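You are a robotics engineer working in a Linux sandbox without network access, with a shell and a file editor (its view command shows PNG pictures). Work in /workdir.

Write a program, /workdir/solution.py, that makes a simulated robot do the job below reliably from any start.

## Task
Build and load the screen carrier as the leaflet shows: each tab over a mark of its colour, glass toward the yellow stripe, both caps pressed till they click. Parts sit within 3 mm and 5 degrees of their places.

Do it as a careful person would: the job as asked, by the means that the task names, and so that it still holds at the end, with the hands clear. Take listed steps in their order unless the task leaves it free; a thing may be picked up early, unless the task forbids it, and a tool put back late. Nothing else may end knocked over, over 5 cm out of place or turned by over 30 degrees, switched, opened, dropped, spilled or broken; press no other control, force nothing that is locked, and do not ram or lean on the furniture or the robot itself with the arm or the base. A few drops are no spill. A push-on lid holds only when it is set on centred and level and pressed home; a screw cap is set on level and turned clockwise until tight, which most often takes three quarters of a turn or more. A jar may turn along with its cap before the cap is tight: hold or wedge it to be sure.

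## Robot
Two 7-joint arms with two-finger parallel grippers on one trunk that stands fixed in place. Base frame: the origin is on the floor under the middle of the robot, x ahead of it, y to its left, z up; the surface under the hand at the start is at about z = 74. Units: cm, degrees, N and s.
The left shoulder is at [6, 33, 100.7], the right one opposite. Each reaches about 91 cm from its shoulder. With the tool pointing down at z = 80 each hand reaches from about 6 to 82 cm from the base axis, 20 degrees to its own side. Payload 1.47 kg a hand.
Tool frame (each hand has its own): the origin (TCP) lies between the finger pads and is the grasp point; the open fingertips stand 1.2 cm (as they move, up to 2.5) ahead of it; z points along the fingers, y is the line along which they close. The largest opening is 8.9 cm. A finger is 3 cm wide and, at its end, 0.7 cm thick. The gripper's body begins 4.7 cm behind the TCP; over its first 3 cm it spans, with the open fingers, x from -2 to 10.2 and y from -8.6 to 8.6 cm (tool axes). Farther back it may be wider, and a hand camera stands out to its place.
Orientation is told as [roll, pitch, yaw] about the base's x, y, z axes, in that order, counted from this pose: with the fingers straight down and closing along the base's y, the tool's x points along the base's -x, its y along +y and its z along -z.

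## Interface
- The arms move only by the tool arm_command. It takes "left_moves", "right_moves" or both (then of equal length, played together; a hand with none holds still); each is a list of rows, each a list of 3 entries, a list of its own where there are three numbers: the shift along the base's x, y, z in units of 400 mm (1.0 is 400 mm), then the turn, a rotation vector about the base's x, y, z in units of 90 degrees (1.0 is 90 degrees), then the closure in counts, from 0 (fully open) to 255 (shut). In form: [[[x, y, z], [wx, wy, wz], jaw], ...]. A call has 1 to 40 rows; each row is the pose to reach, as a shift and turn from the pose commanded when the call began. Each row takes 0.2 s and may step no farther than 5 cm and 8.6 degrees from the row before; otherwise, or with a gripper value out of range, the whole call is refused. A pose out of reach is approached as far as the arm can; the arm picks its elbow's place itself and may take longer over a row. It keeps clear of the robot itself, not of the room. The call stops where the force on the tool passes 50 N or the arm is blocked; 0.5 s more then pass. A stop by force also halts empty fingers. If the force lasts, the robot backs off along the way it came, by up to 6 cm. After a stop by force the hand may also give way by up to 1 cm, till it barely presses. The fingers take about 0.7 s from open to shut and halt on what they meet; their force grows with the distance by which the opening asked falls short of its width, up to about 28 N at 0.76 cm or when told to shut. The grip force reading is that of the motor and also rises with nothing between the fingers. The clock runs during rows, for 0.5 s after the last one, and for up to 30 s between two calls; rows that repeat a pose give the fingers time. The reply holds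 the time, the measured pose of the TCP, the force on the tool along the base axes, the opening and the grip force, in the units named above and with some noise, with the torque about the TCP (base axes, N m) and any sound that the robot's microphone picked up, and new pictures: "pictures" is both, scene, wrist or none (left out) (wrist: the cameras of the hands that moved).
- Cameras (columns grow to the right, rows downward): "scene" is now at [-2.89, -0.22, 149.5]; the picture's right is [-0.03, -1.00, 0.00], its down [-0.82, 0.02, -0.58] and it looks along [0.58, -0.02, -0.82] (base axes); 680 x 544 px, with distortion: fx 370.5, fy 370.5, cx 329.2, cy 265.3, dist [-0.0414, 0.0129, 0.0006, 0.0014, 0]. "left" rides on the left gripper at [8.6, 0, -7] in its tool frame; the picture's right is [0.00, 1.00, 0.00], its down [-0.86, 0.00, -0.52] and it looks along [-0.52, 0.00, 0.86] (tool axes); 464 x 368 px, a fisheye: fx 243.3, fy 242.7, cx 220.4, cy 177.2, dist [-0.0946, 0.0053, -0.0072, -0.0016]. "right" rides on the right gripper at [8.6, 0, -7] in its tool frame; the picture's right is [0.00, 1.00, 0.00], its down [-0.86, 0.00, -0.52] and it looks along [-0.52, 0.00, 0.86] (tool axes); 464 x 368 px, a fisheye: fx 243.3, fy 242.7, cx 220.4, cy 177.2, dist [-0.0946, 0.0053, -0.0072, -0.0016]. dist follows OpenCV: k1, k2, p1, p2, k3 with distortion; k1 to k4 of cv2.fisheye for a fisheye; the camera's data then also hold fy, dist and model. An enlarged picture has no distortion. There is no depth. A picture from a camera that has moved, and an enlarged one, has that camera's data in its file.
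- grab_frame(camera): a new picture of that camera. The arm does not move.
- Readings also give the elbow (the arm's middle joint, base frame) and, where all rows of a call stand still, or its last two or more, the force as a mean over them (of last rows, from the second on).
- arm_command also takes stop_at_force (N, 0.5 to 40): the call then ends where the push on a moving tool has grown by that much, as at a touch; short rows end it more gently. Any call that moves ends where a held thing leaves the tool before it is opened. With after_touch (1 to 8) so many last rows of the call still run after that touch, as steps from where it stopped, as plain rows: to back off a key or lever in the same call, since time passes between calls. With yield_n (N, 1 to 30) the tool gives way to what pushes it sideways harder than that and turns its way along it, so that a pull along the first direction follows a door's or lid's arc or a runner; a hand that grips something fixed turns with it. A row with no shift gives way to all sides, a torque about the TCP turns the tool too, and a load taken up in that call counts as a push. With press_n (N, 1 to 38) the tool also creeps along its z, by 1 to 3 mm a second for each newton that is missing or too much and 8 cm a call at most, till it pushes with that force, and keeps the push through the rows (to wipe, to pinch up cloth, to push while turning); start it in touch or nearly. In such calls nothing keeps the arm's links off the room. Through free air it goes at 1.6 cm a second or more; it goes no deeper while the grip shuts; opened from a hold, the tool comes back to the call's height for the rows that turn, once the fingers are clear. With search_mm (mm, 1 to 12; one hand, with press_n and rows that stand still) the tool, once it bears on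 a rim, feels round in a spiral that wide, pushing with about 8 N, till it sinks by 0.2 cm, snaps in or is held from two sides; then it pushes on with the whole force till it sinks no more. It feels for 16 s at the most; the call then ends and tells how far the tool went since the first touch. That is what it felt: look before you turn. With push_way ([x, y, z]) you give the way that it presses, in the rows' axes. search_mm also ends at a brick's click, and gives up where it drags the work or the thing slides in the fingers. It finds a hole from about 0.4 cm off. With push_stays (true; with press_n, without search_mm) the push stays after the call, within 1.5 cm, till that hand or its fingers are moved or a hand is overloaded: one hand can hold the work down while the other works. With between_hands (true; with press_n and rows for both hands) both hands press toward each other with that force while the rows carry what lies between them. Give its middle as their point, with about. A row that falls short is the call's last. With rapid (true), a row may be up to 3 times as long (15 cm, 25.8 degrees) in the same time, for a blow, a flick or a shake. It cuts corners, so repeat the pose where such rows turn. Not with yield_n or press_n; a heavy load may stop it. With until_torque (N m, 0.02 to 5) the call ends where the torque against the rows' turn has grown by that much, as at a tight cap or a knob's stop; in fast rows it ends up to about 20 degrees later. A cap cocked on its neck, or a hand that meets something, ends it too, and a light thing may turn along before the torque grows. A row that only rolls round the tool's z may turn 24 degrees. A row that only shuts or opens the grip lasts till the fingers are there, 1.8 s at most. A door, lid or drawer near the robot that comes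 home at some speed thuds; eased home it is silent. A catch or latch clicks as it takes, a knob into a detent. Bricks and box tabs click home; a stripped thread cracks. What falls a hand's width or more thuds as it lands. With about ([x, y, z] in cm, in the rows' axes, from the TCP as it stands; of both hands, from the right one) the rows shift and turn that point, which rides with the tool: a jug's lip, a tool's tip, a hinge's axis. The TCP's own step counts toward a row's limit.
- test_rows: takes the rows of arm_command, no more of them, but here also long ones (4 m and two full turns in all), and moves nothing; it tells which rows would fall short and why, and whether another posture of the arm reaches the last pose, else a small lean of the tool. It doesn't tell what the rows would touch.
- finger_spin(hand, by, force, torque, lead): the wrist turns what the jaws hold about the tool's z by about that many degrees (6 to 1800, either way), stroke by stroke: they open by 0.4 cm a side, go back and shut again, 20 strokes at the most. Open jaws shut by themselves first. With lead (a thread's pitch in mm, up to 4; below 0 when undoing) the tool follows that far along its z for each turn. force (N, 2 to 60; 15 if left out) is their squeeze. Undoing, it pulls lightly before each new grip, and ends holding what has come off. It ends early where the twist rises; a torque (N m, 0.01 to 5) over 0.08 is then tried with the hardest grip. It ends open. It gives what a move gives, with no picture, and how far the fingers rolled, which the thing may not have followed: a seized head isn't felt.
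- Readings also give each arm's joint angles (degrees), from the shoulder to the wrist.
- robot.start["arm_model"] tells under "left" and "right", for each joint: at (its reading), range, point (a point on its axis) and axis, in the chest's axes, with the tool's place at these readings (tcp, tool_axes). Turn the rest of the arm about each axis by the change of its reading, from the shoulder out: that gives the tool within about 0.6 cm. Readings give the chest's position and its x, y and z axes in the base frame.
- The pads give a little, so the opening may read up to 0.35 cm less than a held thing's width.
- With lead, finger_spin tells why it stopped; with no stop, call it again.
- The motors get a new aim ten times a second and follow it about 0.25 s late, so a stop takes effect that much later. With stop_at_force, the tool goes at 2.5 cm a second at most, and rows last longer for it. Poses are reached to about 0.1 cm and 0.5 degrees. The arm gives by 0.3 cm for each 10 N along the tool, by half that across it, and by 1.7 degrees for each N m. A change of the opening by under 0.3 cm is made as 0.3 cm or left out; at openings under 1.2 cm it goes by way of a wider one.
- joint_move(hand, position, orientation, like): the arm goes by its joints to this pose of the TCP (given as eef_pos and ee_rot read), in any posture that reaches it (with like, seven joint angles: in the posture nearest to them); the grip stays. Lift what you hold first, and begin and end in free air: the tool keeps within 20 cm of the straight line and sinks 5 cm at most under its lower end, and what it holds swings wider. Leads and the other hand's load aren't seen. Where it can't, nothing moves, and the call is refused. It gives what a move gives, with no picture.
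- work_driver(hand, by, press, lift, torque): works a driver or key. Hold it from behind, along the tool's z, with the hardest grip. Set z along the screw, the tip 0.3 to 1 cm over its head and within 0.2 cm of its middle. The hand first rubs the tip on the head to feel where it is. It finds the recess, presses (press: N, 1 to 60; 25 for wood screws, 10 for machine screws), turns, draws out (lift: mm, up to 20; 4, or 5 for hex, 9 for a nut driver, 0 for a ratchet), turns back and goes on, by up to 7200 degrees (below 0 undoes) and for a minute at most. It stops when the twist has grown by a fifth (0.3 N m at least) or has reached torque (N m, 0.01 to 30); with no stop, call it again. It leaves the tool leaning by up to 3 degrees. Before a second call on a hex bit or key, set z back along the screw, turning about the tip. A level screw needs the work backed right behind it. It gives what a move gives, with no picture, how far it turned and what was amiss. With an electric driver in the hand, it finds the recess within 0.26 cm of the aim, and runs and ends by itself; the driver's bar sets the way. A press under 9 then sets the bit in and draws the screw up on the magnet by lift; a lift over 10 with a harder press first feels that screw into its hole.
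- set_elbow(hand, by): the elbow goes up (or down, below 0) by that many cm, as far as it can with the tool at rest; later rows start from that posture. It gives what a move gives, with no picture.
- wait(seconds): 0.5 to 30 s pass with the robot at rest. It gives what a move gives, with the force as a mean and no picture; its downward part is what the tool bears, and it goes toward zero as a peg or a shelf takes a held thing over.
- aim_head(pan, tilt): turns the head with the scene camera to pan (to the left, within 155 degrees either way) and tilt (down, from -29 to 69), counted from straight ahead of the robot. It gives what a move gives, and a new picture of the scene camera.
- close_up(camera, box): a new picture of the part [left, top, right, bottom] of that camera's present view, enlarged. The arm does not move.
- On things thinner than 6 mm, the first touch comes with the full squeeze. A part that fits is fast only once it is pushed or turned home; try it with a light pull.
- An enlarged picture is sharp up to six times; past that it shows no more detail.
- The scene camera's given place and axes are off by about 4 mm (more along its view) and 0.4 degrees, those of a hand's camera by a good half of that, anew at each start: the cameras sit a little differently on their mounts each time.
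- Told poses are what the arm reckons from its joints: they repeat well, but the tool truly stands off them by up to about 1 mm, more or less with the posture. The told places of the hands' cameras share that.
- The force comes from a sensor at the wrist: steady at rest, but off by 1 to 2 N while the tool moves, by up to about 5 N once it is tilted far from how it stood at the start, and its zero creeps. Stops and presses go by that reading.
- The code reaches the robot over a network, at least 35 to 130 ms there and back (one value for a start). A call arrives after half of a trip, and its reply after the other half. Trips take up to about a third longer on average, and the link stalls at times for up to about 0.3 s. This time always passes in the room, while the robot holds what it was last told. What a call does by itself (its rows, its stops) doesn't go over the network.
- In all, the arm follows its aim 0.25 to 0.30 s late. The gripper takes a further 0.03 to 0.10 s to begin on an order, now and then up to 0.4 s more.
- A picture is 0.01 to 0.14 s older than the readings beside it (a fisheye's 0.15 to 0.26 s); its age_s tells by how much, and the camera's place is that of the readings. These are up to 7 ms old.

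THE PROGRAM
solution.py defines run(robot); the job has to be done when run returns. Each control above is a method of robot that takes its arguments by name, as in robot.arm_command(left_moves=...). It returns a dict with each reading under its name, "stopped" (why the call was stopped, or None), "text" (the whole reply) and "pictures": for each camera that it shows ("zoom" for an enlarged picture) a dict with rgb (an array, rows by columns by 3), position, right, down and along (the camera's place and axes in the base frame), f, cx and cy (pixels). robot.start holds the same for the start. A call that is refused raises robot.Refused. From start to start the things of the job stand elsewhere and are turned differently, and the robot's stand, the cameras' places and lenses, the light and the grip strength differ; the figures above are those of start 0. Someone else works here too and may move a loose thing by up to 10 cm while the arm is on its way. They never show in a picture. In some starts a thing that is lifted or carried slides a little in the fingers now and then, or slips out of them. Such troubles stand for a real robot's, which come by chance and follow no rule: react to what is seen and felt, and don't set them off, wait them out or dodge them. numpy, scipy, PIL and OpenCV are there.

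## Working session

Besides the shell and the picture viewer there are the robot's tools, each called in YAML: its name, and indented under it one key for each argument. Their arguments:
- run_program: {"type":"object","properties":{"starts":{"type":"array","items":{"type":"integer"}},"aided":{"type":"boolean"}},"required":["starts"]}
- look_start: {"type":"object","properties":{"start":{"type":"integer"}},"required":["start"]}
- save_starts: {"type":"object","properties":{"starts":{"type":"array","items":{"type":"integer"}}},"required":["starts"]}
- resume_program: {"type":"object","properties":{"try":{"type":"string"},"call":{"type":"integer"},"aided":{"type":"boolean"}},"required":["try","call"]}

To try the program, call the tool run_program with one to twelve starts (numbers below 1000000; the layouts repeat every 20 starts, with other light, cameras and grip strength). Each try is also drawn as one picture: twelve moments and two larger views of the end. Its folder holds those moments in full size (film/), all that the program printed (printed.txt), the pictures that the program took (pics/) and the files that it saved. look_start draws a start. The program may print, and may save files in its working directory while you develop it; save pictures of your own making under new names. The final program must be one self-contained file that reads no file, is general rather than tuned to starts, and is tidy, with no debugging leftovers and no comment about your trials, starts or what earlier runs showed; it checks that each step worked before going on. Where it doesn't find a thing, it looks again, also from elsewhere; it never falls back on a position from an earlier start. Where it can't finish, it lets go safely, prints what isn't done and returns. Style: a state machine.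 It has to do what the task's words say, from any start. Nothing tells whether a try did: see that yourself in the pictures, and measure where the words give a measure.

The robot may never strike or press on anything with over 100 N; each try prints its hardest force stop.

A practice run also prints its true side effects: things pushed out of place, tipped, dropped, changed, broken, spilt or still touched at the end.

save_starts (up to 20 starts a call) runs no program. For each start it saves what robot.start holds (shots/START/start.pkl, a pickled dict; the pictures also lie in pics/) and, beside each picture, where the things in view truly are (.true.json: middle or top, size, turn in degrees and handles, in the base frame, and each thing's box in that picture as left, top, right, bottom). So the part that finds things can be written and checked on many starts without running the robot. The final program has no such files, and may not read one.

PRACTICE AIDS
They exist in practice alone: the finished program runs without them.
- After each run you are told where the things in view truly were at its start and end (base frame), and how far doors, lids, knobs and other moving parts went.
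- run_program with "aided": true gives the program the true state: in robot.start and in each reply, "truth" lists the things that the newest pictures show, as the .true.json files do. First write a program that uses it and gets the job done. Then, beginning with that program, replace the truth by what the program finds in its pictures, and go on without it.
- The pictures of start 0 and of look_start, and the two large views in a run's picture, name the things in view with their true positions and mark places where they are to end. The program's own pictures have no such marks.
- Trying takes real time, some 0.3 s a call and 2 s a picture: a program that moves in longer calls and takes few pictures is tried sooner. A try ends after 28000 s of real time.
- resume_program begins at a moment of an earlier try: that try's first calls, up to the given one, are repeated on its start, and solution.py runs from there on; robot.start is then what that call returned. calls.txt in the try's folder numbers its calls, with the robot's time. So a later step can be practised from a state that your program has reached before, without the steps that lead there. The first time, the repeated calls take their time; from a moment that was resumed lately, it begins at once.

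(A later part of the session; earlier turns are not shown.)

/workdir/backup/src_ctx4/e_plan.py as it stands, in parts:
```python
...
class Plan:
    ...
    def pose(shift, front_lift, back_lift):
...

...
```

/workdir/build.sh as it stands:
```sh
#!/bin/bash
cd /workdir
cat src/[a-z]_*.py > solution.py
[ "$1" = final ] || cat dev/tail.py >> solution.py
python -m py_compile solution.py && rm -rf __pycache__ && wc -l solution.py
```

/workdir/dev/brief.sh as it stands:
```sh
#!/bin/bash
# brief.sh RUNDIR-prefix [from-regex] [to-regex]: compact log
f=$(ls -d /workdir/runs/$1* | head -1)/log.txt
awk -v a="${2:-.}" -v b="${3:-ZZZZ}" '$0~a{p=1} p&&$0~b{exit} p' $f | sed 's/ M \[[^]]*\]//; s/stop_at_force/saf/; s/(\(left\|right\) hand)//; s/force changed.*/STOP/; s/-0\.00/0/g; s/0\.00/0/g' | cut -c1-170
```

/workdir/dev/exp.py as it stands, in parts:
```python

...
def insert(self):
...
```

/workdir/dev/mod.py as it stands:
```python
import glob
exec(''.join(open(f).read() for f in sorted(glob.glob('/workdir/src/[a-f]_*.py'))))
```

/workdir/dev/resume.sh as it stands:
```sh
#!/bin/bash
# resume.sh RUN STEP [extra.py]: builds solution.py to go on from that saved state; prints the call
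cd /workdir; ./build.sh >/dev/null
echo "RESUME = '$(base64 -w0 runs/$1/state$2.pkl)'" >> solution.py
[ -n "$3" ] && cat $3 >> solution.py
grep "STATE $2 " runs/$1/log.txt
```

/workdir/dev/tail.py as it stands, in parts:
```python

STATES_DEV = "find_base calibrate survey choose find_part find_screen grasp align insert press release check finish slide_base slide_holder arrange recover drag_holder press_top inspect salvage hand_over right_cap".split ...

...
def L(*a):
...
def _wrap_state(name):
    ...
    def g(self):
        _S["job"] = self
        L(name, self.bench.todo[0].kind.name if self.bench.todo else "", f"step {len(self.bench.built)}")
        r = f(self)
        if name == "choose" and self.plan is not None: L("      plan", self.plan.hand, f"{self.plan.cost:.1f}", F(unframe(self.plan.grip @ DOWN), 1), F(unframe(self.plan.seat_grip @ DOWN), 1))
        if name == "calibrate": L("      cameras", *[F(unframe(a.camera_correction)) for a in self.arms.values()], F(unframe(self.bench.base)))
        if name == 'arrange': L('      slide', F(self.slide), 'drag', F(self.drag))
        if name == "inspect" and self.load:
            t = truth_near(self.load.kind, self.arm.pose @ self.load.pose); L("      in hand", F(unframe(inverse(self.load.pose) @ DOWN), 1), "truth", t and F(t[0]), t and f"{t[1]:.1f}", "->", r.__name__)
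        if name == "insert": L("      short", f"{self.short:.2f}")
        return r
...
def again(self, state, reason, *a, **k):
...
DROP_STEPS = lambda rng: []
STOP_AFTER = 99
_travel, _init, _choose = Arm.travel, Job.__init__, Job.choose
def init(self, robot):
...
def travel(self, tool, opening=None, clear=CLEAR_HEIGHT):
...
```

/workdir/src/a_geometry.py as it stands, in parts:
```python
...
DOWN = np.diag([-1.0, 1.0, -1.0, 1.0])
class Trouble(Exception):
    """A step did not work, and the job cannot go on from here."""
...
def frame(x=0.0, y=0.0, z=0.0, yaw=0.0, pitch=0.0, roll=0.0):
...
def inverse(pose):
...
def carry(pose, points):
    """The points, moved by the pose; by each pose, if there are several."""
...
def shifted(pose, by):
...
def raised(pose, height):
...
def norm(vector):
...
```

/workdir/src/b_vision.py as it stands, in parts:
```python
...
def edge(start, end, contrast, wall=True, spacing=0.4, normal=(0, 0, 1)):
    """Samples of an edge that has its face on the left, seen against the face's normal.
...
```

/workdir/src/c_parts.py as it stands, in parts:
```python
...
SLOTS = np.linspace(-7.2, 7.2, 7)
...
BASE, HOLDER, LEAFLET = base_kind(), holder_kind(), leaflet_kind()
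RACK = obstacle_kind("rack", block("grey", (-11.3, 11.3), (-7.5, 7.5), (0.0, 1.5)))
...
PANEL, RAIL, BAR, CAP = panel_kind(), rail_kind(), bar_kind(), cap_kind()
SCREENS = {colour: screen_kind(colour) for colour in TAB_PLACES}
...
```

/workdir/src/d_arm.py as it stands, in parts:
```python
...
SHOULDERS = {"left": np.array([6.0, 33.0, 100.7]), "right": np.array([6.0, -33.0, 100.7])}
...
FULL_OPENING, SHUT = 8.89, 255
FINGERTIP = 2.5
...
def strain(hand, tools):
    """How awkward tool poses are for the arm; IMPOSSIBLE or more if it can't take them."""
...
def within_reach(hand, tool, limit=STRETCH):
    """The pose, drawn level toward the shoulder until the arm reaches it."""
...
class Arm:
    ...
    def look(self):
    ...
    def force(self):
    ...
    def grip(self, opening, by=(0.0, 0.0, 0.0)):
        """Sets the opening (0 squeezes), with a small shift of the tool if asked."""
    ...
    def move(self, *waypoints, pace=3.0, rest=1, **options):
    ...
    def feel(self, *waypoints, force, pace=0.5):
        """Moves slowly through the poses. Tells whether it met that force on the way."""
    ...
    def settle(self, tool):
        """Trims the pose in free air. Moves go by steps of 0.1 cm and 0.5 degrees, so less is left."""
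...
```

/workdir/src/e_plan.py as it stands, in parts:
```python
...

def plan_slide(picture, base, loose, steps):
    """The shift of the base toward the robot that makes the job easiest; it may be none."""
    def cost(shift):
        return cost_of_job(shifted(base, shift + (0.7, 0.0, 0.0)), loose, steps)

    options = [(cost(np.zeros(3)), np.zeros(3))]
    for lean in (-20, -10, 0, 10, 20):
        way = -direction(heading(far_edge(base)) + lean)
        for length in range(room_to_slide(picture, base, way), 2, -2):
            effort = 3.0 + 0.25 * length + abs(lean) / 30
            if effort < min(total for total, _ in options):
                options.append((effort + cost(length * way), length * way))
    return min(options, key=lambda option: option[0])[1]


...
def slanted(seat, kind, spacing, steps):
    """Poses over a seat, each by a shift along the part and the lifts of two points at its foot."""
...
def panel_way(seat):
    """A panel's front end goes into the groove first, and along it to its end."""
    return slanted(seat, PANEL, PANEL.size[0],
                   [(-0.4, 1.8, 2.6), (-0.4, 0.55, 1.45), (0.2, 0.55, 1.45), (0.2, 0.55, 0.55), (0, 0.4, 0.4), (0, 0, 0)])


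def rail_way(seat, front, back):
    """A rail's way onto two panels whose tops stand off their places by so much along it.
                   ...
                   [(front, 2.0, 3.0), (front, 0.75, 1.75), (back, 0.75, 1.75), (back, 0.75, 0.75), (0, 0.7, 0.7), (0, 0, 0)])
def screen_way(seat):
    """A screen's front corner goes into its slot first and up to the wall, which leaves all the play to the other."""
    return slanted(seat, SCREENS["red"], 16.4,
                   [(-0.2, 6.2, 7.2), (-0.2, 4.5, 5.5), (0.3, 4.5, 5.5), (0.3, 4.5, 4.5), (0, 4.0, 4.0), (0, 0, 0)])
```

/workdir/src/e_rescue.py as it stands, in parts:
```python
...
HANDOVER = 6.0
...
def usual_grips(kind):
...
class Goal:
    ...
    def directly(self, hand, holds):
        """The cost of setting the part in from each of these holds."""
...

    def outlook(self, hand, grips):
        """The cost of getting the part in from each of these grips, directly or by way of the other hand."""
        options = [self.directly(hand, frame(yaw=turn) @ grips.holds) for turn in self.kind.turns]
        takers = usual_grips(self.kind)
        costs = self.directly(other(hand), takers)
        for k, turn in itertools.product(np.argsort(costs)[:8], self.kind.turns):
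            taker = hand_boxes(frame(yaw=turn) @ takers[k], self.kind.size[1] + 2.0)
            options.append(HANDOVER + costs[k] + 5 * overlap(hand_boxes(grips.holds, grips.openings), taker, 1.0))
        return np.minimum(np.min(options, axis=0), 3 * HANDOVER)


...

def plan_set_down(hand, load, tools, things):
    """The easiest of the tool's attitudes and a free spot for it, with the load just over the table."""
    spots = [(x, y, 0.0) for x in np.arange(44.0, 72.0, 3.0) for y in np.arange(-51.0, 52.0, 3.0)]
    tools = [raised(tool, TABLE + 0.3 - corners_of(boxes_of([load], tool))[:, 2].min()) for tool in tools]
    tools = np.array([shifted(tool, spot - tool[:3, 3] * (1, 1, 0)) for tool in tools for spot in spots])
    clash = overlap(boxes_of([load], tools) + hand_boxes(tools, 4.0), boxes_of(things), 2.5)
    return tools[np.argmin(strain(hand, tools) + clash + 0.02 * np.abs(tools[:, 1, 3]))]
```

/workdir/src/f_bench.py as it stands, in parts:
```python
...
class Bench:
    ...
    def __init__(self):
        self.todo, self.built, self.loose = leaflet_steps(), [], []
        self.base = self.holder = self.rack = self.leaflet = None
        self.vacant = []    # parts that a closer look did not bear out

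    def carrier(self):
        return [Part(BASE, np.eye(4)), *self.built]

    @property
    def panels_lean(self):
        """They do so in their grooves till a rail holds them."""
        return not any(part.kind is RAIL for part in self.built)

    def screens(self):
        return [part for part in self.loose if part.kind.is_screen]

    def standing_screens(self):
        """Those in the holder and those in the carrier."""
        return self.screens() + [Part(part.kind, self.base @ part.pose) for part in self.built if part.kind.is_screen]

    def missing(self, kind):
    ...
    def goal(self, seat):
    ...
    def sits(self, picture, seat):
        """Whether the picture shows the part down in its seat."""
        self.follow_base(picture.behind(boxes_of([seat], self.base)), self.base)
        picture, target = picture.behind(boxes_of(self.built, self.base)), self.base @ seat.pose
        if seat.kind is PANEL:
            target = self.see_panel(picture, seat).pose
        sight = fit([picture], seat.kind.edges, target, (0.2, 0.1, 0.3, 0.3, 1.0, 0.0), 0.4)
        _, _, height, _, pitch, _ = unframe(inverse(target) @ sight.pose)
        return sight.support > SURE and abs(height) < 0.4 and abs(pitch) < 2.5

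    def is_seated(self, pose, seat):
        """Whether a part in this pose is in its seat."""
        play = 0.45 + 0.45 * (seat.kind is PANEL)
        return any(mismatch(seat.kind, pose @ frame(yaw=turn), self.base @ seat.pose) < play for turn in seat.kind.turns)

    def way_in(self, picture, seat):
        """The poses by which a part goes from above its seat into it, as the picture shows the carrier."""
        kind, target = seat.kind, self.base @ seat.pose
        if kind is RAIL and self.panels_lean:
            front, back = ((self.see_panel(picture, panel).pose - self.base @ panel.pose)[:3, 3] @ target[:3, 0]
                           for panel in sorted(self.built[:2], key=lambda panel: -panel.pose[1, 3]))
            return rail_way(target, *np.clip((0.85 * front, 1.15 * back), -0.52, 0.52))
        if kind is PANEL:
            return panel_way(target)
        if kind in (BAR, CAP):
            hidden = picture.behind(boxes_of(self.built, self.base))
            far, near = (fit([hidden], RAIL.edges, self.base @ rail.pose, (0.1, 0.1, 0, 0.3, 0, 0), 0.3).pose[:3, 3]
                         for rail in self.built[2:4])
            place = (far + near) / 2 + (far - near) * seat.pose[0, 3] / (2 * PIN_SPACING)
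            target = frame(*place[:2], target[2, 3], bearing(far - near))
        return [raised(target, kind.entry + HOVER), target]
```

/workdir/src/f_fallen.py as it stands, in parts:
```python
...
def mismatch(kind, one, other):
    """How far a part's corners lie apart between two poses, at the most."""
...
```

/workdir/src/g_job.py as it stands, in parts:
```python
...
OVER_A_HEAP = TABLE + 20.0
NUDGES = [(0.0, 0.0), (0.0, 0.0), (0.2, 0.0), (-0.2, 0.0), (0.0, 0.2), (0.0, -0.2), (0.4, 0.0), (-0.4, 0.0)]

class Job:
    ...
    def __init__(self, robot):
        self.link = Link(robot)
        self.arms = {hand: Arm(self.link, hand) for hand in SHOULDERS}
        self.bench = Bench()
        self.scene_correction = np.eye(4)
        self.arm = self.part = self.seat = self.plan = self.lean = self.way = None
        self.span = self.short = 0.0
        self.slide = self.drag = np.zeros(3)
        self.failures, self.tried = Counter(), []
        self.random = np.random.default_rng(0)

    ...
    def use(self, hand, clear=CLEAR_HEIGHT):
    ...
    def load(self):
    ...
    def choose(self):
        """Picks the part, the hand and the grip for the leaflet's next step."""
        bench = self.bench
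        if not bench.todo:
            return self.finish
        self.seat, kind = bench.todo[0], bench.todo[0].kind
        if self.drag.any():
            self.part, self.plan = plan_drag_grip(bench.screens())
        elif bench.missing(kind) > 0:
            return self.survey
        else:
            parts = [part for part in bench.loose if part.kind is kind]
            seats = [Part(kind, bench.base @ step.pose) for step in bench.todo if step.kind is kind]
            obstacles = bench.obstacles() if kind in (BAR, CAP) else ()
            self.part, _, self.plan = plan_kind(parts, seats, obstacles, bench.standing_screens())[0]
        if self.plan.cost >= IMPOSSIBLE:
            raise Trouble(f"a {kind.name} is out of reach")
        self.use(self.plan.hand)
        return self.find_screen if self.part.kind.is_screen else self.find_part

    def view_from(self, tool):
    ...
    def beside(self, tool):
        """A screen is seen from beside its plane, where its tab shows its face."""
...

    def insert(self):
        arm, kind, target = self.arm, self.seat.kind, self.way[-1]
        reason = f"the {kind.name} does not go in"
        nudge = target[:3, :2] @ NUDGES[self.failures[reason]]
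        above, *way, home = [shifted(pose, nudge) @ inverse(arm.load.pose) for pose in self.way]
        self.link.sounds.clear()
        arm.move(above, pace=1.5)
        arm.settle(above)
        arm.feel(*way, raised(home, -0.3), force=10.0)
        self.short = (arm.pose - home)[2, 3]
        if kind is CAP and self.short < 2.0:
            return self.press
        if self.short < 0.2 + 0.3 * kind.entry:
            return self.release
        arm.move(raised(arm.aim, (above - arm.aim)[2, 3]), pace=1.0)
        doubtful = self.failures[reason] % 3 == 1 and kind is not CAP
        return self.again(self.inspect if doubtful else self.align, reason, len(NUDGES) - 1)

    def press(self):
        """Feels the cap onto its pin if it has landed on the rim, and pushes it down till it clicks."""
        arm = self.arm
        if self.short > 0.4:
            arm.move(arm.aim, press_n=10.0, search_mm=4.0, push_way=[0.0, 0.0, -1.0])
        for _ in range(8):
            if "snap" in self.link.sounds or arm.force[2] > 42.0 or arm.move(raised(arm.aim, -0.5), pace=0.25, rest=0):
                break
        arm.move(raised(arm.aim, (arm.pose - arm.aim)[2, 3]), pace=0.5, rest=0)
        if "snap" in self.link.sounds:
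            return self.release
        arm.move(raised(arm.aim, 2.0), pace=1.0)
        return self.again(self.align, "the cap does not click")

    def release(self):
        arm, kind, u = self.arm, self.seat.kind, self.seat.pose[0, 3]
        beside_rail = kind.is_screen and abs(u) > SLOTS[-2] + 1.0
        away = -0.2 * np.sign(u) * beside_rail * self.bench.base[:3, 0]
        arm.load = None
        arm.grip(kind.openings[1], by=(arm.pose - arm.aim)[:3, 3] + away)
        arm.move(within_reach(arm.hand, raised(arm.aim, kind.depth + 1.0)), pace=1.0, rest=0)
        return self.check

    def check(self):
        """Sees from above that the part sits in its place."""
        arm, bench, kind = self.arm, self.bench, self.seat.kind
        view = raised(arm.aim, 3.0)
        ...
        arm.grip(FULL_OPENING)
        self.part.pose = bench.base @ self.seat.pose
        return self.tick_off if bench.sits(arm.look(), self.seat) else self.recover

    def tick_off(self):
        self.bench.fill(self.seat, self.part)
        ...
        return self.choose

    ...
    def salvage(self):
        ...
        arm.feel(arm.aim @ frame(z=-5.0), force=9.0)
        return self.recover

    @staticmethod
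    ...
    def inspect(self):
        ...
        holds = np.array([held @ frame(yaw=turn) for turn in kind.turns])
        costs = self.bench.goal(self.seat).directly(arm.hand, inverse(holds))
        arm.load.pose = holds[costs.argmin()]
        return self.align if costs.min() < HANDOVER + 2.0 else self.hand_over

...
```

resume_program:
  try: "025_start59"
  call: 105
  aided: true

```text
start 59: the program crashed; ended at 198 s after 0 calls; force stops 0; side effects: none; picture: runs/026_start59/film.png
truly, at the start (base frame, cm): carrier base middle [53.8, -0.8, 74.8], turned 0.0 degrees; ribbed side panel middle [64.1, 28.9, 77.8], turned -98.0 degrees; notched cross rail middle [63.1, 21.7, 77.3], turned -8.0 degrees; ribbed side panel middle [63.6, 25.1, 77.8], turned -98.0 degrees; notched cross rail middle [62.5, 17.9, 77.3], turned -8.0 degrees; keeper bar middle [60.0, 42.3, 74.5], turned 84.0 degrees; green-tabbed screen middle [68.2, -24.1, 78.9], turned -89.0 degrees; green-tabbed screen middle [59.5, -24.3, 78.9], turned -89.0 degrees; green-tabbed screen middle [74.0, -24.0, 78.9], turned 91.0 degrees; purple-tabbed screen middle [56.6, -24.4, 79.0], turned -89.0 degrees; purple-tabbed screen middle [65.3, -24.2, 79.0], turned 91.0 degrees; red-tabbed screen middle [62.4, -24.3, 79.1], turned -89.0 degrees; red-tabbed screen middle [71.1, -24.1, 79.1], turned -89.0 degrees; locking cap middle [69.5, -42.7, 74.8], turned -49.0 degrees; locking cap middle [50.3, -37.2, 74.8], turned 39.0 degrees; slotted screen holder middle [65.3, -24.2, 75.1], turned -89.0 degrees
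truly, at the end (base frame, cm): carrier base middle [53.8, -0.8, 74.8], turned 0.0 degrees; ribbed side panel middle [45.5, -0.8, 77.9], turned 0.0 degrees; notched cross rail middle [53.7, -10.2, 82.6], turned 0.0 degrees; ribbed side panel middle [62.1, -0.9, 77.9], turned 180.0 degrees; notched cross rail middle [53.8, 8.6, 82.6], turned -1.0 degrees; keeper bar middle [60.0, 42.3, 74.5], turned 84.0 degrees; green-tabbed screen middle [68.2, -24.1, 78.9], turned -89.0 degrees; green-tabbed screen middle [59.5, -24.3, 78.9], turned -89.0 degrees; green-tabbed screen middle [74.0, -24.0, 78.9], turned 91.0 degrees; purple-tabbed screen middle [56.6, -24.4, 79.0], turned -89.0 degrees; purple-tabbed screen middle [65.3, -24.2, 79.0], turned 91.0 degrees; red-tabbed screen middle [62.4, -24.3, 79.1], turned -89.0 degrees; red-tabbed screen middle [71.1, -24.1, 79.1], turned -89.0 degrees; locking cap middle [69.5, -42.7, 74.8], turned -49.0 degrees; locking cap middle [50.3, -37.2, 74.8], turned 39.0 degrees; slotted screen holder middle [65.3, -24.2, 75.1], turned -89.0 degrees
Traceback (most recent call last):
  File "solution.py", line 2227, in run
    Job(robot).run()
    ~~~^^^^^^^
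  File "solution.py", line 2377, in init
    _S["rng"] = np.random.default_rng(int(abs(sum(robot.start["left_eef_pos"]) * 1000 + sum(robot.start["right_eef_pos"]) * 37)) + int(robot.start["pictures"]["scene"]["rgb"][::9, ::9].sum()))
                                                                                                                                       ~~~~~~~~~~~~~~~~~~~~~~~^^^^^^^^^
KeyError: 'scene'
```

```bash
cd /workdir && d=$(ls -d runs/026*); grep -E "PROBE|REFUSED|STATE|held" $d/log.txt | cut -c7-90 | paste - - 
```

```text
(no output)
```

```bash
cd /workdir && python - <<'E'
s=open('src/e_plan.py').read()
s=s.replace("(0, 0, 0)])\ndef screen_way","(0, 0, 0)])\n\n\ndef screen_way")
open('src/e_plan.py','w').write(s)
s=open('dev/tail.py').read()
s=s.replace('''int(robot.start["pictures"]["scene"]["rgb"][::9, ::9].sum()))''','''sum(int(p["rgb"][::9, ::9].sum()) for p in robot.start["pictures"].values()) + SEED)''').replace("STOP_AFTER = 99","STOP_AFTER = 99\nSEED = 0")
open('dev/tail.py','w').write(s)
open('build.sh','w').write('''#!/bin/bash
cd /workdir
python -c "
import glob
open('solution.py','w').write('\\\\n\\\\n\\\\n'.join(open(f).read().strip() for f in sorted(glob.glob('src/[a-z]_*.py')))+'\\\\n')"
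[ "$1" = final ] || cat dev/tail.py >> solution.py
python -m py_compile solution.py && rm -rf __pycache__ && wc -l solution.py
''')
E
dev/resume.sh 025_start59 4 dev/exp.py; wc -l solution.py
```

```text
STATE 4 call 105
2445 solution.py
```

resume_program:
  try: "025_start59"
  call: 105
  aided: true

```text
start 59: the program ran to its end; ended at 407 s after 131 calls; force stops 0; side effects: carrier screen is still touched; picture: runs/027_start59/film.png
truly, at the start (base frame, cm): carrier base middle [53.8, -0.8, 74.8], turned 0.0 degrees; ribbed side panel middle [64.1, 28.9, 77.8], turned -98.0 degrees; notched cross rail middle [63.1, 21.7, 77.3], turned -8.0 degrees; ribbed side panel middle [63.6, 25.1, 77.8], turned -98.0 degrees; notched cross rail middle [62.5, 17.9, 77.3], turned -8.0 degrees; keeper bar middle [60.0, 42.3, 74.5], turned 84.0 degrees; green-tabbed screen middle [68.2, -24.1, 78.9], turned -89.0 degrees; green-tabbed screen middle [59.5, -24.3, 78.9], turned -89.0 degrees; green-tabbed screen middle [74.0, -24.0, 78.9], turned 91.0 degrees; purple-tabbed screen middle [56.6, -24.4, 79.0], turned -89.0 degrees; purple-tabbed screen middle [65.3, -24.2, 79.0], turned 91.0 degrees; red-tabbed screen middle [62.4, -24.3, 79.1], turned -89.0 degrees; red-tabbed screen middle [71.1, -24.1, 79.1], turned -89.0 degrees; locking cap middle [69.5, -42.7, 74.8], turned -49.0 degrees; locking cap middle [50.3, -37.2, 74.8], turned 39.0 degrees; slotted screen holder middle [65.3, -24.2, 75.1], turned -89.0 degrees
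truly, at the end (base frame, cm): carrier base middle [53.8, -0.8, 74.8], turned 0.0 degrees; ribbed side panel middle [45.4, -0.8, 77.9], turned 0.0 degrees; notched cross rail middle [53.7, -10.2, 82.6], turned 0.0 degrees; ribbed side panel middle [62.1, -0.8, 77.9], turned 180.0 degrees; notched cross rail middle [53.8, 8.6, 82.6], turned 0.0 degrees; keeper bar middle [60.0, 42.3, 74.5], turned 84.0 degrees; green-tabbed screen middle [68.2, -24.1, 78.9], turned -89.0 degrees; green-tabbed screen middle [59.5, -24.3, 78.9], turned -89.0 degrees; green-tabbed screen middle [74.0, -24.0, 78.9], turned 91.0 degrees; purple-tabbed screen middle [56.6, -24.4, 79.0], turned -89.0 degrees; purple-tabbed screen middle [65.3, -24.2, 79.0], turned 91.0 degrees; red-tabbed screen middle [62.4, -24.3, 79.1], turned -89.0 degrees; red-tabbed screen middle [54.3, 6.3, 87.2], turned 0.0 degrees; locking cap middle [69.5, -42.7, 74.8], turned -49.0 degrees; locking cap middle [50.3, -37.2, 74.8], turned 39.0 degrees; slotted panel holder middle [63.3, 23.6, 74.7], turned -98.0 degrees
```

```bash
cd /workdir && d=$(ls -d runs/027*); grep -E "PROBE|REFUSED" $d/log.txt | cut -c7-90 | paste - - ; grep held $d/log.txt
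```

```text
0 0 slant -> [0.05 -0.05 3.02] 0.2 F [-0.1 0.2 -0.6] 3s False	0 0 plain -> [-0.07 0.03 2.97] 0.1 F [-0.1 0.3 -0.4] 2s False
-0.2 0 slant -> [-0.19 -0.04 3.02] -0.2 F [0.4 0.7 -0.3] 3s False	-0.2 0 plain -> [-0.31 -0.07 4.79] -0.1 F [0.5 0.4 0.5] 2s True
0.2 0 slant -> [0.12 -0.02 3.00] 0.1 F [-0.1 0.3 -0.5] 3s False	0.2 0 plain -> [0.16 -0.03 3.04] 0.0 F [0.2 0.3 -0.4] 2s False
-0.35 0 slant -> [-0.38 -0.02 3.00] -0.1 F [0.6 0.3 -0.1] 3s False	-0.35 0 plain -> [-0.35 0.00 3.00] 0.0 F [0.2 0.1 -0.4] 2s False
0.35 0 slant -> [0.40 -0.05 3.03] -0.1 F [-0.2 0.3 -0.3] 3s False	0.35 0 plain -> [0.31 -0.03 3.03] -0.1 F [-0.1 0.2 -0.5] 2s False
-0.5 0 slant -> [-0.44 -0.08 3.04] -0.1 F [2.5 0.7 0.6] 3s False	-0.5 0 plain -> [-0.43 -0.08 3.02] -0.2 F [2.8 0.3 0.1] 2s False
0.5 0 slant -> [0.46 -0.07 2.96] -0.2 F [-0.0 0.2 -0.7] 3s False	0.5 0 plain -> [0.46 -0.04 3.08] -0.1 F [0.1 0.2 -0.8] 2s False
-0.65 0 slant -> [-0.30 -0.06 5.16] 2.4 F [-0.3 -0.1 -0.5] 2s True	-0.65 0 plain -> [-0.58 -0.06 4.70] 0.0 F [0.2 0.0 -0.3] 2s True
0.65 0 slant -> [0.72 0.07 3.03] 0.3 F [-0.0 0.1 -0.6] 3s False	0.65 0 plain -> [0.65 0.09 3.08] 0.3 F [0.1 -0.2 -0.9] 2s False
0 0.1 slant -> [0.00 0.13 4.66] 0.2 F [-0.1 0.2 -0.7] 3s True	0 0.1 plain -> [0.07 0.14 4.51] 0.3 F [0.5 0.0 -0.8] 2s True
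0 -0.1 slant -> [0.02 -0.10 4.62] 0.7 F [-0.5 0.3 -0.4] 2s True	0 -0.1 plain -> [0.04 -0.07 2.93] 0.2 F [0.2 1.2 -0.5] 2s False
0 0.2 slant -> [-0.10 0.13 4.62] 0.7 F [0.3 0.2 0.1] 3s True	0 0.2 plain -> [-0.15 0.12 4.64] 0.6 F [1.1 0.1 -0.3] 2s True
0 -0.2 slant -> [0.10 -0.29 5.09] 1.4 F [-0.0 0.1 -0.5] 2s True	0 -0.2 plain -> [-0.08 -0.13 4.63] 0.1 F [-0.3 0.1 0.2] 2s True
-0.3 -0.1 slant -> [-0.24 -0.11 3.03] -0.3 F [3.2 1.3 1.4] 3s False	-0.3 -0.1 plain -> [-0.25 -0.09 3.04] -0.3 F [3.1 0.8 1.7] 2s False
0.3 0.1 slant -> [0.24 0.06 3.05] -0.2 F [0.1 0.0 -0.3] 3s False	0.3 0.1 plain -> [0.28 0.04 3.02] -0.3 F [0.1 -0.1 -0.3] 2s False
0.3 -0.1 slant -> [0.22 -0.14 4.58] 0.7 F [-1.8 0.2 -1.7] 3s True	0.3 -0.1 plain -> [0.12 -0.13 4.50] 1.0 F [-0.4 -0.0 -1.1] 2s True
-0.3 0.1 slant -> [-0.21 -0.02 3.08] 0.1 F [3.5 0.5 1.8] 3s False	-0.3 0.1 plain -> [-0.31 0.06 4.67] 0.1 F [0.9 -0.3 0.5] 2s True
      held truth: rel [-0.14 -0.03 0.06] yaw 0.4 tilt 0 own 0
```

```bash
cd /workdir && for s in 42 45 49 48; do echo == $s; dev/brief.sh 023_start$s | grep -v "^ *#.* n[0-9][0-9] " | grep -B7 -A7 "^recover" | grep -E "^[a-z]|fit|locate|grip|thud|left the|short" | grep -v "group" | cut -c1-165; done
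```

```text
== 42
check green screen step 10
      fit61 pic220 green screen sup 0 of 2 moved [0 0 0 0 0 0] at [65.38 3.90 83.00 -89.54] truth [-0.40 0.02 -0.05] 0.5 tilt 0
recover green screen step 10
      locate case1 sup 0.68 of 460 at [65.6 4.2 82.8 -89.6 0.0 -4.1] truth [-0.08 0.04 0.11] tilt 0 own 4
salvage green screen step 10
      grip left c13.2 span 0.3 ov 0.8 tip [-3.3 0.0 -1.3] dir [0.0 0.0 -1.0] at [65.63 7.57 84.04] [-0.1 0.0 -1.0]
recover green screen step 10
      locate case2 sup 0.56 of 574 at [65.5 4.2 82.8 -89.5 -0.1 -1.3] truth [0.02 -0.07 0.11] tilt 0 own 1
choose keeper bar step 11
find_part keeper bar step 11
      fit62 pic245 keeper bar sup 0.98 of 188 moved [-0.06 0 0 -0.32 0 0] at [74.85 54.26 75.00 40.68] truth [0.06 0 0] 0.3 tilt 0
== 45
grasp green screen step 9
align green screen step 9
recover green screen step 9
      locate case1 sup 0.70 of 1198 at [51.9 -15.1 79.7 78.6 -25.2 -91.0] truth [0.05 -0.08 0.08] tilt 91 own 91
salvage green screen step 9
      grip left c2.8 span 0.3 ov 0.0 tip [0.0 0.4 -1.6] dir [0.0 0.4 -0.9] at [51.19 -15.29 80.35] [0.9 -0.0 -0.4]
== 49
check red screen step 5
      fit36 pic134 red screen sup 1.00 of 24 moved [-0.07 -0.02 0.43 0.01 0.29 0] at [64.12 4.91 83.43 89.60] truth [0.01 0.02 -0.48] -0.6 tilt 0
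recover red screen step 5
      locate case1 sup 0.59 of 622 at [64.1 4.7 82.9 89.4 0.5 -2.0] truth [0.25 0.08 0.09] tilt 0 own 2
salvage red screen step 5
      grip left c2.4 span 0.3 ov 0.1 tip [-0.3 0.0 -1.7] dir [0.0 0.0 -1.0] at [64.05 4.38 83.67] [0.0 -0.0 -1.0]
align purple screen step 7
recover purple screen step 7
      locate case2 sup 0.72 of 565 at [58.7 -20.0 82.0 -104.1 0.1 1.7] truth [0.05 -0.11 0.08] tilt 3 own 2
salvage purple screen step 7
      grip right c0.0 span 0.3 ov 0.0 tip [0.0 0.0 -1.7] dir [0.0 0.0 -1.0] at [58.71 -19.96 82.77] [0.0 -0.0 -1.0]
inspect purple screen step 7
== 48
grasp cross rail step 2
align cross rail step 2
recover cross rail step 2
      locate case1 sup 0.92 of 273 at [63.5 23.7 78.0 -14.4 -0.1 -0.5] truth [0 0.04 0.03] tilt 0 own 0
salvage cross rail step 2
      grip left c1.2 span 0.8 ov 0.0 tip [2.1 0.0 -1.3] dir [0.0 0.0 -1.0] at [65.55 23.15 79.17] [-0.0 -0.0 -1.0]
check cross rail step 2
      fit25 pic106 cross rail sup 0.36 of 64 moved [0.04 -0.06 0.26 0.21 0.96 0] at [67.58 1.23 83.56 82.81] truth [0.08 -0.01 0.44] -0.8 tilt 5
recover cross rail step 2
      locate case2 sup 0.77 of 495 at [67.5 1.3 84.0 82.6 5.1 -0.5] truth [0.05 -0.06 -0.02] tilt 5 own 5
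salvage cross rail step 2
      grip left c0.0 span 0.8 ov 0.0 tip [0.0 0.0 -2.2] dir [0.0 0.0 -1.0] at [67.53 1.35 84.32] [-0.0 -0.1 -1.0]
grasp cross rail step 3
align cross rail step 3
recover cross rail step 3
      locate case3 sup 0.87 of 392 at [59.1 16.6 77.5 -13.2 -0.2 3.5] truth [-0.01 0.02 0.03] tilt 0 own 3
salvage cross rail step 3
      grip right c0.6 span 0.8 ov 0.0 tip [-1.0 0.0 -2.2] dir [0.0 0.0 -1.0] at [58.11 16.85 77.76] [0.0 0.1 -1.0]
```

```bash
cd /workdir && dev/brief.sh 023_start42 "choose green screen step 10" "^recover" | grep -E "plan|#21[5-9]" | cut -c1-120; python dev/pic.py 023_start42 220,023_start49:134 2 500
```

```text
      plan right 0.4 [0.4 0.0 1.0 0.0 10.0 0.0] [0.4 0.0 1.0 0.0 10.0 0.0]
    #215 t385 r n14 [65.45 3.47 83.98] [-0.1 9.8 -89.4] F [-0.7 -0.6 3.2] o 0.29 J[22 51 11 65 0 60 -62]  {'saf': 10.0} 
    #216 t386 r n2 [65.24 3.54 83.97] [-0.1 9.8 -89.4] F [-0.2 0.2 0.1] o 1.01     
    #217 t387 r n3 [65.23 3.51 86.66] [-0.1 9.8 -89.5] F [-0.2 0.3 -0.1] o 1.01     
    #218 t389 r n7 [59.24 0.45 89.23] [-0.1 9.9 -89.4] F [-0.1 0.3 0.0] o 1.01     
    #219 t391 r n2 [59.24 0.45 89.23] [-0.1 9.9 -89.4] F [-0.2 0.2 -0.1] o 8.88     
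```

View /workdir/view/a.png

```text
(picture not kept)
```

```bash
cd /workdir && sed -n '/^class Picture/,/^def search/p' src/b_vision.py | sed -n '/def sees/,/^def /p' | head -40; sed -n '/^def clean/,$p' src/b_vision.py
```

```text
    def sees(self, points):
        eye, pixels = self.pose[:3, 3], self.project(points)
        rays, depth = unit(points - eye), np.linalg.norm(points - eye, axis=-1)
        seen = np.all((pixels > 3) & (pixels < np.array(self.rgb.shape[1::-1]) - 4), axis=-1)
        if self.fisheye is not None:
            seen &= rays @ self.pose[:3, 2] > np.cos(np.radians(54.0))
        for blocker in self.blockers:
            seen &= pierce(eye, rays, *blocker) > depth - 0.3
        return seen

    def tint(self, name):
        """For each pixel, from 0 to 1, how much it has of this colour."""
        if name not in self.tints:
            smooth = cv2.GaussianBlur(self.rgb, (0, 0), 0.8)
            hue, saturation, value = cv2.split(cv2.cvtColor(smooth / 255, cv2.COLOR_RGB2HSV))
            if name in HUES:
                middle, width = HUES[name]
                tint = (ramp(np.abs(wrap(hue - middle)), 1.6 * width, width)
                        * ramp(saturation, 0.28, 0.42) * ramp(saturation * value, 0.04, 0.08))
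            elif name == "plain":
                tint = ramp(sum(map(self.tint, ("table", *HUES))), 1.0, 0.0)
            elif name == "black":
                tint = self.tint("dim") * self.tint("plain")
            else:
                tint = self.neutral_tint(name, smooth + 1, (saturation < 0.35) & (value > 0.25))
            self.tints[name] = tint.astype(np.float32)
        return self.tints[name]

    @staticmethod
    def neutral_tint(name, rgb, pale):
        """Greys are told apart by how their brightness and blueness differ from the table's."""
        logs = np.log(rgb)
        bright = logs.mean(-1)
        blue = cv2.GaussianBlur(logs[..., 2] - logs[..., :2].mean(-1), (0, 0), 1.0)
        table = pale & (blue < np.percentile(blue[pale], 15) + 0.04)
        blue = blue - np.median(blue[table])
        table = pale & (np.abs(blue) < 0.05)
        level = np.median(bright[table])
        table &= bright > level - 0.55
        nearby = cv2.GaussianBlur(np.float32(table), (0, 0), 25) + 1e-3
def clean(edges, eye):
    """Which edge points have their face toward the eye, and no wall in sight to be taken for them."""
    sight = edges[:, :3] - eye
    return (dot(sight, edges[:, 9:12]) < 0) & (dot(sight, edges[:, 6:9]) * edges[:, 15] >= 0)


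def match_edges(picture, edges, pose, reach):
    """Looks for each visible edge point within reach (cm) of where the pose puts it."""
    placed = moved_edges(edges, pose)
    usable = clean(placed, picture.pose[:3, 3]) & picture.sees(placed[:, :3])
    edges, placed = edges[usable], placed[usable]
    if not len(edges):
        return Matches(picture, np.zeros((0, 3)), np.zeros((0, 2)), np.zeros((0, 2)), 0)
    pixels = picture.project(placed[:, :3])
    tangents = unit(picture.project(placed[:, :3] + 0.01 * placed[:, 3:6]) - pixels)
    normals = tangents[:, ::-1] * (1, -1)
    outward = picture.project(placed[:, :3] + 0.01 * placed[:, 6:9]) - pixels
    normals *= np.sign(np.sum(normals * outward, axis=1, keepdims=True))
    span = np.maximum(2.5, reach * picture.focal[0] / norm(placed[:, :3] - picture.pose[:3, 3]))[:, None]
    offsets = np.arange(-np.ceil(span.max()) - 2, np.ceil(span.max()) + 2.1, 0.5)
    lines = pixels[:, None] + offsets[:, None] * normals[:, None]
    profile = sum(lookup(picture.rgb, lines + k * tangents[:, None]) for k in (-1, 0, 1)) / 3
    slope = -2 * ndimage.gaussian_filter1d(profile, 1.5, axis=1, order=1)
    contrast = placed[:, None, 12:15]
    strength = np.where(contrast.any(axis=2), np.sum(slope * contrast, axis=2), np.linalg.norm(slope, axis=2))
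    peaks = (strength == ndimage.maximum_filter1d(strength, 3, axis=1)) & (np.abs(offsets) <= span)
    merit = peaks * (strength > 2.5) * np.sqrt(np.abs(strength)) * np.exp(-(offsets / span) ** 2)
    rows = np.flatnonzero(merit.max(axis=1) > 0)
    at = merit[rows].argmax(axis=1)
    before, top, after = (strength[rows, at + k] for k in (-1, 0, 1))
    found = offsets[at] + 0.25 * (after - before) / np.maximum(2 * top - before - after, 1e-6)
    return Matches(picture, edges[rows, :3], pixels[rows] + found[:, None] * normals[rows],
                   normals[rows], len(edges))


def adjust(misses, values, freedom, softness):
    """Robust least squares. freedom says how far each value may stray from zero."""
    freedom = np.array(freedom, float)
    free = np.flatnonzero(freedom)
    values = np.array(values, float)
    for _ in range(3):
        now = misses(values)
        slopes = np.array([(misses(values + 1e-3 * np.eye(len(values))[k]) - now) / 1e-3 for k in free]).T
        step = np.zeros(len(free))
        for _ in range(6):
            weighted = slopes.T / (1 + ((now + slopes @ step) / softness) ** 2) ** 2 / softness ** 2
            step = -np.linalg.solve(weighted @ slopes + np.diag(freedom[free] ** -2),
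                                    weighted @ now + values[free] / freedom[free] ** 2)
        values[free] += step
    return values


@dataclass
class Fit:
    pose: np.ndarray
    support: float      # the share of the visible edge points that were found in their places
    visible: int
    matches: list


def fit(pictures, edges, guess, freedom, reach=0.4):
    """Moves the pose until the edges lie on those of the pictures.

    freedom holds the leeway for x, y, z, yaw, pitch and roll in the thing's own frame.
    """
    def misses(values):
        return np.concatenate([each.misses(guess @ frame(*values)) for each in matches])

    values = np.zeros(6)
    for share in (1.0, 1.0, 0.5, 0.25, 0.1, 0.1):
        matches = [match_edges(picture, edges, guess @ frame(*values), reach * share) for picture in pictures]
        visible = sum(each.expected for each in matches)
        if len(misses(values)) < 8:
            return Fit(guess, 0.0, visible, matches)
        values = adjust(misses, values, freedom, max(0.8, 1.5 * np.percentile(np.abs(misses(values)), 75)))
    return Fit(guess @ frame(*values), np.sum(np.abs(misses(values)) < 1.0) / visible, visible, matches)


def hand_eye(views, guess):
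    """The true pose of a level thing and the camera's correction, from its matches in several views.

    Returns None if the views do not agree.
    """
    def misses(values):
        return np.concatenate([view.misses(guess @ frame(*values[6:]), view.picture.pose @ frame(*values[:6]))
                               for view in views])

    values = np.zeros(12)
    for softness in (5.0, 0.8):
        values = adjust(misses, values, (0.3, 0.3, 0.3, 0.35, 0.35, 0.35, 0.5, 0.5, 0, 3.0, 0, 0), softness)
    if np.percentile(np.abs(misses(values)), 80) > 1.0:
        return None
    return guess @ frame(*values[6:]), frame(*values[:6])
```

```bash
cd /workdir && python - <<'E'
import re
def sub(f,a,b,n=1):
    s=open(f).read(); assert s.count(a)>=1,(f,a); open(f,'w').write(s.replace(a,b) if n==0 else s.replace(a,b,n))
J='src/g_job.py'
sub(J,"NUDGES = [(0.0, 0.0), (0.0, 0.0), (0.2, 0.0), (-0.2, 0.0), (0.0, 0.2), (0.0, -0.2), (0.4, 0.0), (-0.4, 0.0)]",
"NUDGES = [(0.0, 0.0), (0.0, 0.0), (0.0, 0.1), (0.0, -0.1), (0.2, 0.0), (-0.2, 0.0), (0.0, 0.2), (0.0, -0.2),\n          (0.4, 0.1), (-0.4, -0.1), (0.4, -0.1), (-0.4, 0.1)]")
sub(J,"self.span = self.short = 0.0","self.span = 0.0")
s=open(J).read()
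i=s.index("    def insert(self):"); j=s.index("    def tick_off(self):")
s=s[:i]+'''    def insert(self):
        arm, kind, target = self.arm, self.seat.kind, self.way[-1]
        reason = f"the {kind.name} does not go in"
        nudge = target[:3, :2] @ NUDGES[self.failures[reason]]
        above, *way, home = [shifted(pose, nudge) @ inverse(arm.load.pose) for pose in self.way]
        arm.move(above, pace=1.5)
        arm.settle(above)
        if not (kind.is_screen and arm.feel(*way, force=5.0, pace=0.35)):
            arm.feel(*way * (not kind.is_screen), raised(home, -0.3), force=10.0)
        if kind is CAP and 0.4 < (arm.pose - home)[2, 3] < 1.5:
            arm.move(arm.aim, press_n=10.0, search_mm=4.0, push_way=[0.0, 0.0, -1.0])
        if (arm.pose - home)[2, 3] < 0.2 + 0.3 * kind.entry:
            return self.release
        arm.move(raised(arm.aim, (above - arm.aim)[2, 3]), pace=1.0)
        doubtful = self.failures[reason] % 4 == 2 and kind is not CAP
        return self.again(self.inspect if doubtful else self.align, reason, len(NUDGES) - 1)

    def release(self):
        arm, kind, u = self.arm, self.seat.kind, self.seat.pose[0, 3]
        beside_rail = kind.is_screen and abs(u) > SLOTS[-2] + 1.0
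        away = -0.2 * np.sign(u) * beside_rail * self.bench.base[:3, 0]
        self.part.pose, arm.load = self.way[-1], None
        arm.grip(kind.openings[1], by=(arm.pose - arm.aim)[:3, 3] + away)
        arm.move(within_reach(arm.hand, raised(arm.aim, kind.depth + 1.0)), pace=1.0, rest=0)
        return self.check

    def check(self):
        """Sees from above that the part sits in its place."""
        arm, bench, kind = self.arm, self.bench, self.seat.kind
        view = raised(arm.aim, 3.0)
        if kind.is_screen or kind is RAIL:
            arm.travel(self.view_from(self.beside(view)))
        else:
            arm.travel(self.view_from(view), FULL_OPENING)
        return self.secure if bench.sits(arm.look(), self.seat) else self.recover

    def secure(self):
        """A cap is pushed down its pin with the shut fingertips till it clicks."""
        if self.seat.kind is not CAP or "snap" in self.link.sounds:
            return self.tick_off
        hand, tool = plan_press(self.part.pose, self.arm.hand, self.arm.pose)
        self.use(hand)
        arm = self.arm
        arm.travel(raised(tool, 1.0), opening=0.0)
        arm.feel(raised(tool, -0.6), force=6.0)
        for _ in range(9):
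            if "snap" in self.link.sounds or arm.force[2] > 42.0 or arm.move(raised(arm.aim, -0.5), pace=0.25, rest=0):
                break
        arm.move(raised(tool, 1.0), pace=0.7, rest=0)
        return self.check if "snap" in self.link.sounds else self.again(self.check, "the cap does not click", 3)

'''+s[j:]
s=s.replace('''        self.failures, self.tried = Counter(), []
        return self.choose''','''        self.failures, self.tried, self.link.sounds = Counter(), [], []
        return self.choose''')
s=s.replace('''                    return self.tick_off
                return self.again(self.salvage''','''                    return self.secure
                return self.again(self.salvage''')
s=s.replace('''            raise Trouble(f"a {kind.name} is out of reach")
        self.use(self.plan.hand)''','''            return self.recover
        self.use(self.plan.hand)''')
s=s.replace('''        costs = self.bench.goal(self.seat).directly(arm.hand, inverse(holds))
        arm.load.pose = holds[costs.argmin()]
        return self.align if costs.min() < HANDOVER + 2.0 else self.hand_over''','''        goal = self.bench.goal(self.seat)
        costs = goal.directly(arm.hand, inverse(holds))
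        arm.load.pose = holds[costs.argmin()]
        return self.align if costs.min() < goal.least_cost + HANDOVER else self.hand_over''')
open(J,'w').write(s)
R='src/e_rescue.py'
sub(R,'''    def outlook(self, hand, grips):''','''    @property
    def least_cost(self):
        return min(self.directly(hand, usual_grips(self.kind)).min() for hand in SHOULDERS)

    def outlook(self, hand, grips):''')
sub(R,'''def plan_set_down(hand, load, tools, things):
    """The easiest of the tool's attitudes and a free spot for it, with the load just over the table."""
    spots = [(x, y, 0.0) for x in np.arange(44.0, 72.0, 3.0) for y in np.arange(-51.0, 52.0, 3.0)]''',
'''def plan_set_down(hand, load, tools, things):
    """The easiest of the tool's attitudes and a free spot for it, with the load just over the table."""
    row = np.median([thing.pose[0, 3] for thing in things if thing.kind in (BASE, HOLDER, RACK)])
    spots = [(row + x, y, 0.0) for x in np.arange(-6.0, 10.0, 3.0) for y in np.arange(-54.0, 55.0, 3.0)]''')
B='src/f_bench.py'
sub(B,"abs(height) < 0.4 and","abs(height) < 0.65 and")
sub(B,'''        play = 0.45 + 0.45 * (seat.kind is PANEL)
        return any(mismatch(seat.kind, pose @ frame(yaw=turn), self.base @ seat.pose) < play for turn in seat.kind.turns)''',
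'''        kind, play = seat.kind, 0.5 + 0.4 * (seat.kind is PANEL)
        ends = np.array([(-0.5, 0.0, 0.0), (0.5, 0.0, 0.0)]) * kind.size[0]
        offsets = [inverse(self.base @ seat.pose) @ pose @ frame(yaw=turn) for turn in kind.turns]
        return any(norm(carry(offset, ends) - ends).max() < play and offset[2, 2] > 0.98 for offset in offsets)''')
sub(B,'''        if kind is PANEL:
            return panel_way(target)
''','''        if kind is PANEL:
            return panel_way(target)
        if kind.is_screen:
            return screen_way(target, kind)
''')
P='src/e_plan.py'
sub(P,"def screen_way(seat):","def screen_way(seat, kind):")
sub(P,'slanted(seat, SCREENS["red"], 16.4,','slanted(seat, kind, kind.size[0],')
sub(P,'''def plan_slide(''','''def plan_press(cap, hand, now):
    """The hand and its pose for pressing on the middle of a cap, with the shut fingers' ends or their edge."""
    tools = np.array([frame(*cap[:3, 3], yaw, tilt) @ DOWN @ frame(-1.2 * np.sign(tilt), 0.0, -FINGERTIP)
                      for yaw in range(0, 360, 15) for tilt in (0, 10, -10, 20, -20, 30, -30)])
    effort = 8 * (1 + tools[:, 2, 2]) + 0.2 * Rotation.from_matrix(tools[:, :3, :3] @ now[:3, :3].T).magnitude()
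    costs = {each: strain(each, tools) + strain(each, raised(tools, 1.5)) + effort + (each != hand) for each in SHOULDERS}
    hand = min(costs, key=lambda each: costs[each].min())
    return hand, tools[costs[hand].argmin()]


def plan_slide(''')
T='dev/tail.py'
sub(T,'press release','secure release')
sub(T,'''        if name == "insert": L("      short", f"{self.short:.2f}")''','''        if name == "insert": L("      short", "ok" if r.__name__ == "release" else "STUCK")''')
E
python - <<'E'
import sys; sys.path.insert(0,'/workdir/dev')
from mod import *
for t in (20,-20):
    T=frame(0,0,0,0,t)@DOWN@frame(-1.2*np.sign(t),0,-FINGERTIP)
    print(t, carry(T,[(1.5,0,2.5),(-1.5,0,2.5)]).round(2))
E
```

```text
20 [[-0.28  0.    0.1 ]
 [ 2.54  0.   -0.92]]
-20 [[-2.54  0.   -0.92]
 [ 0.28  0.    0.1 ]]
```

```bash
cd /workdir && cat > dev/ed.py <<'E'
def sub(f,a,b,n=1):
    f=f if '/' in f else next(__import__('glob').iglob(f'/workdir/src/{f}*'))
    s=open(f).read(); assert s.count(a)>=1,(f,a); open(f,'w').write(s.replace(a,b) if n==0 else s.replace(a,b,n))
def between(f,a,b,new):
    f=f if '/' in f else next(__import__('glob').iglob(f'/workdir/src/{f}*'))
    s=open(f).read(); i=s.index(a); j=s.index(b,i) if b else len(s); open(f,'w').write(s[:i]+new+s[j:])
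E
python - <<'E'
import sys; sys.path.insert(0,'/workdir/dev')
from ed import *
sub('e_plan','frame(-1.2 * np.sign(tilt)','frame(1.2 * np.sign(tilt)')
sub('g_job','''        if not (kind.is_screen and arm.feel(*way, force=5.0, pace=0.35)):
            arm.feel(*way * (not kind.is_screen), raised(home, -0.3), force=10.0)
''','''        arm.feel(*way, raised(home, -0.3), force=5.0 if kind.is_screen else 10.0, pace=0.35)
''')
E
./build.sh
```

```text
2447 solution.py
```

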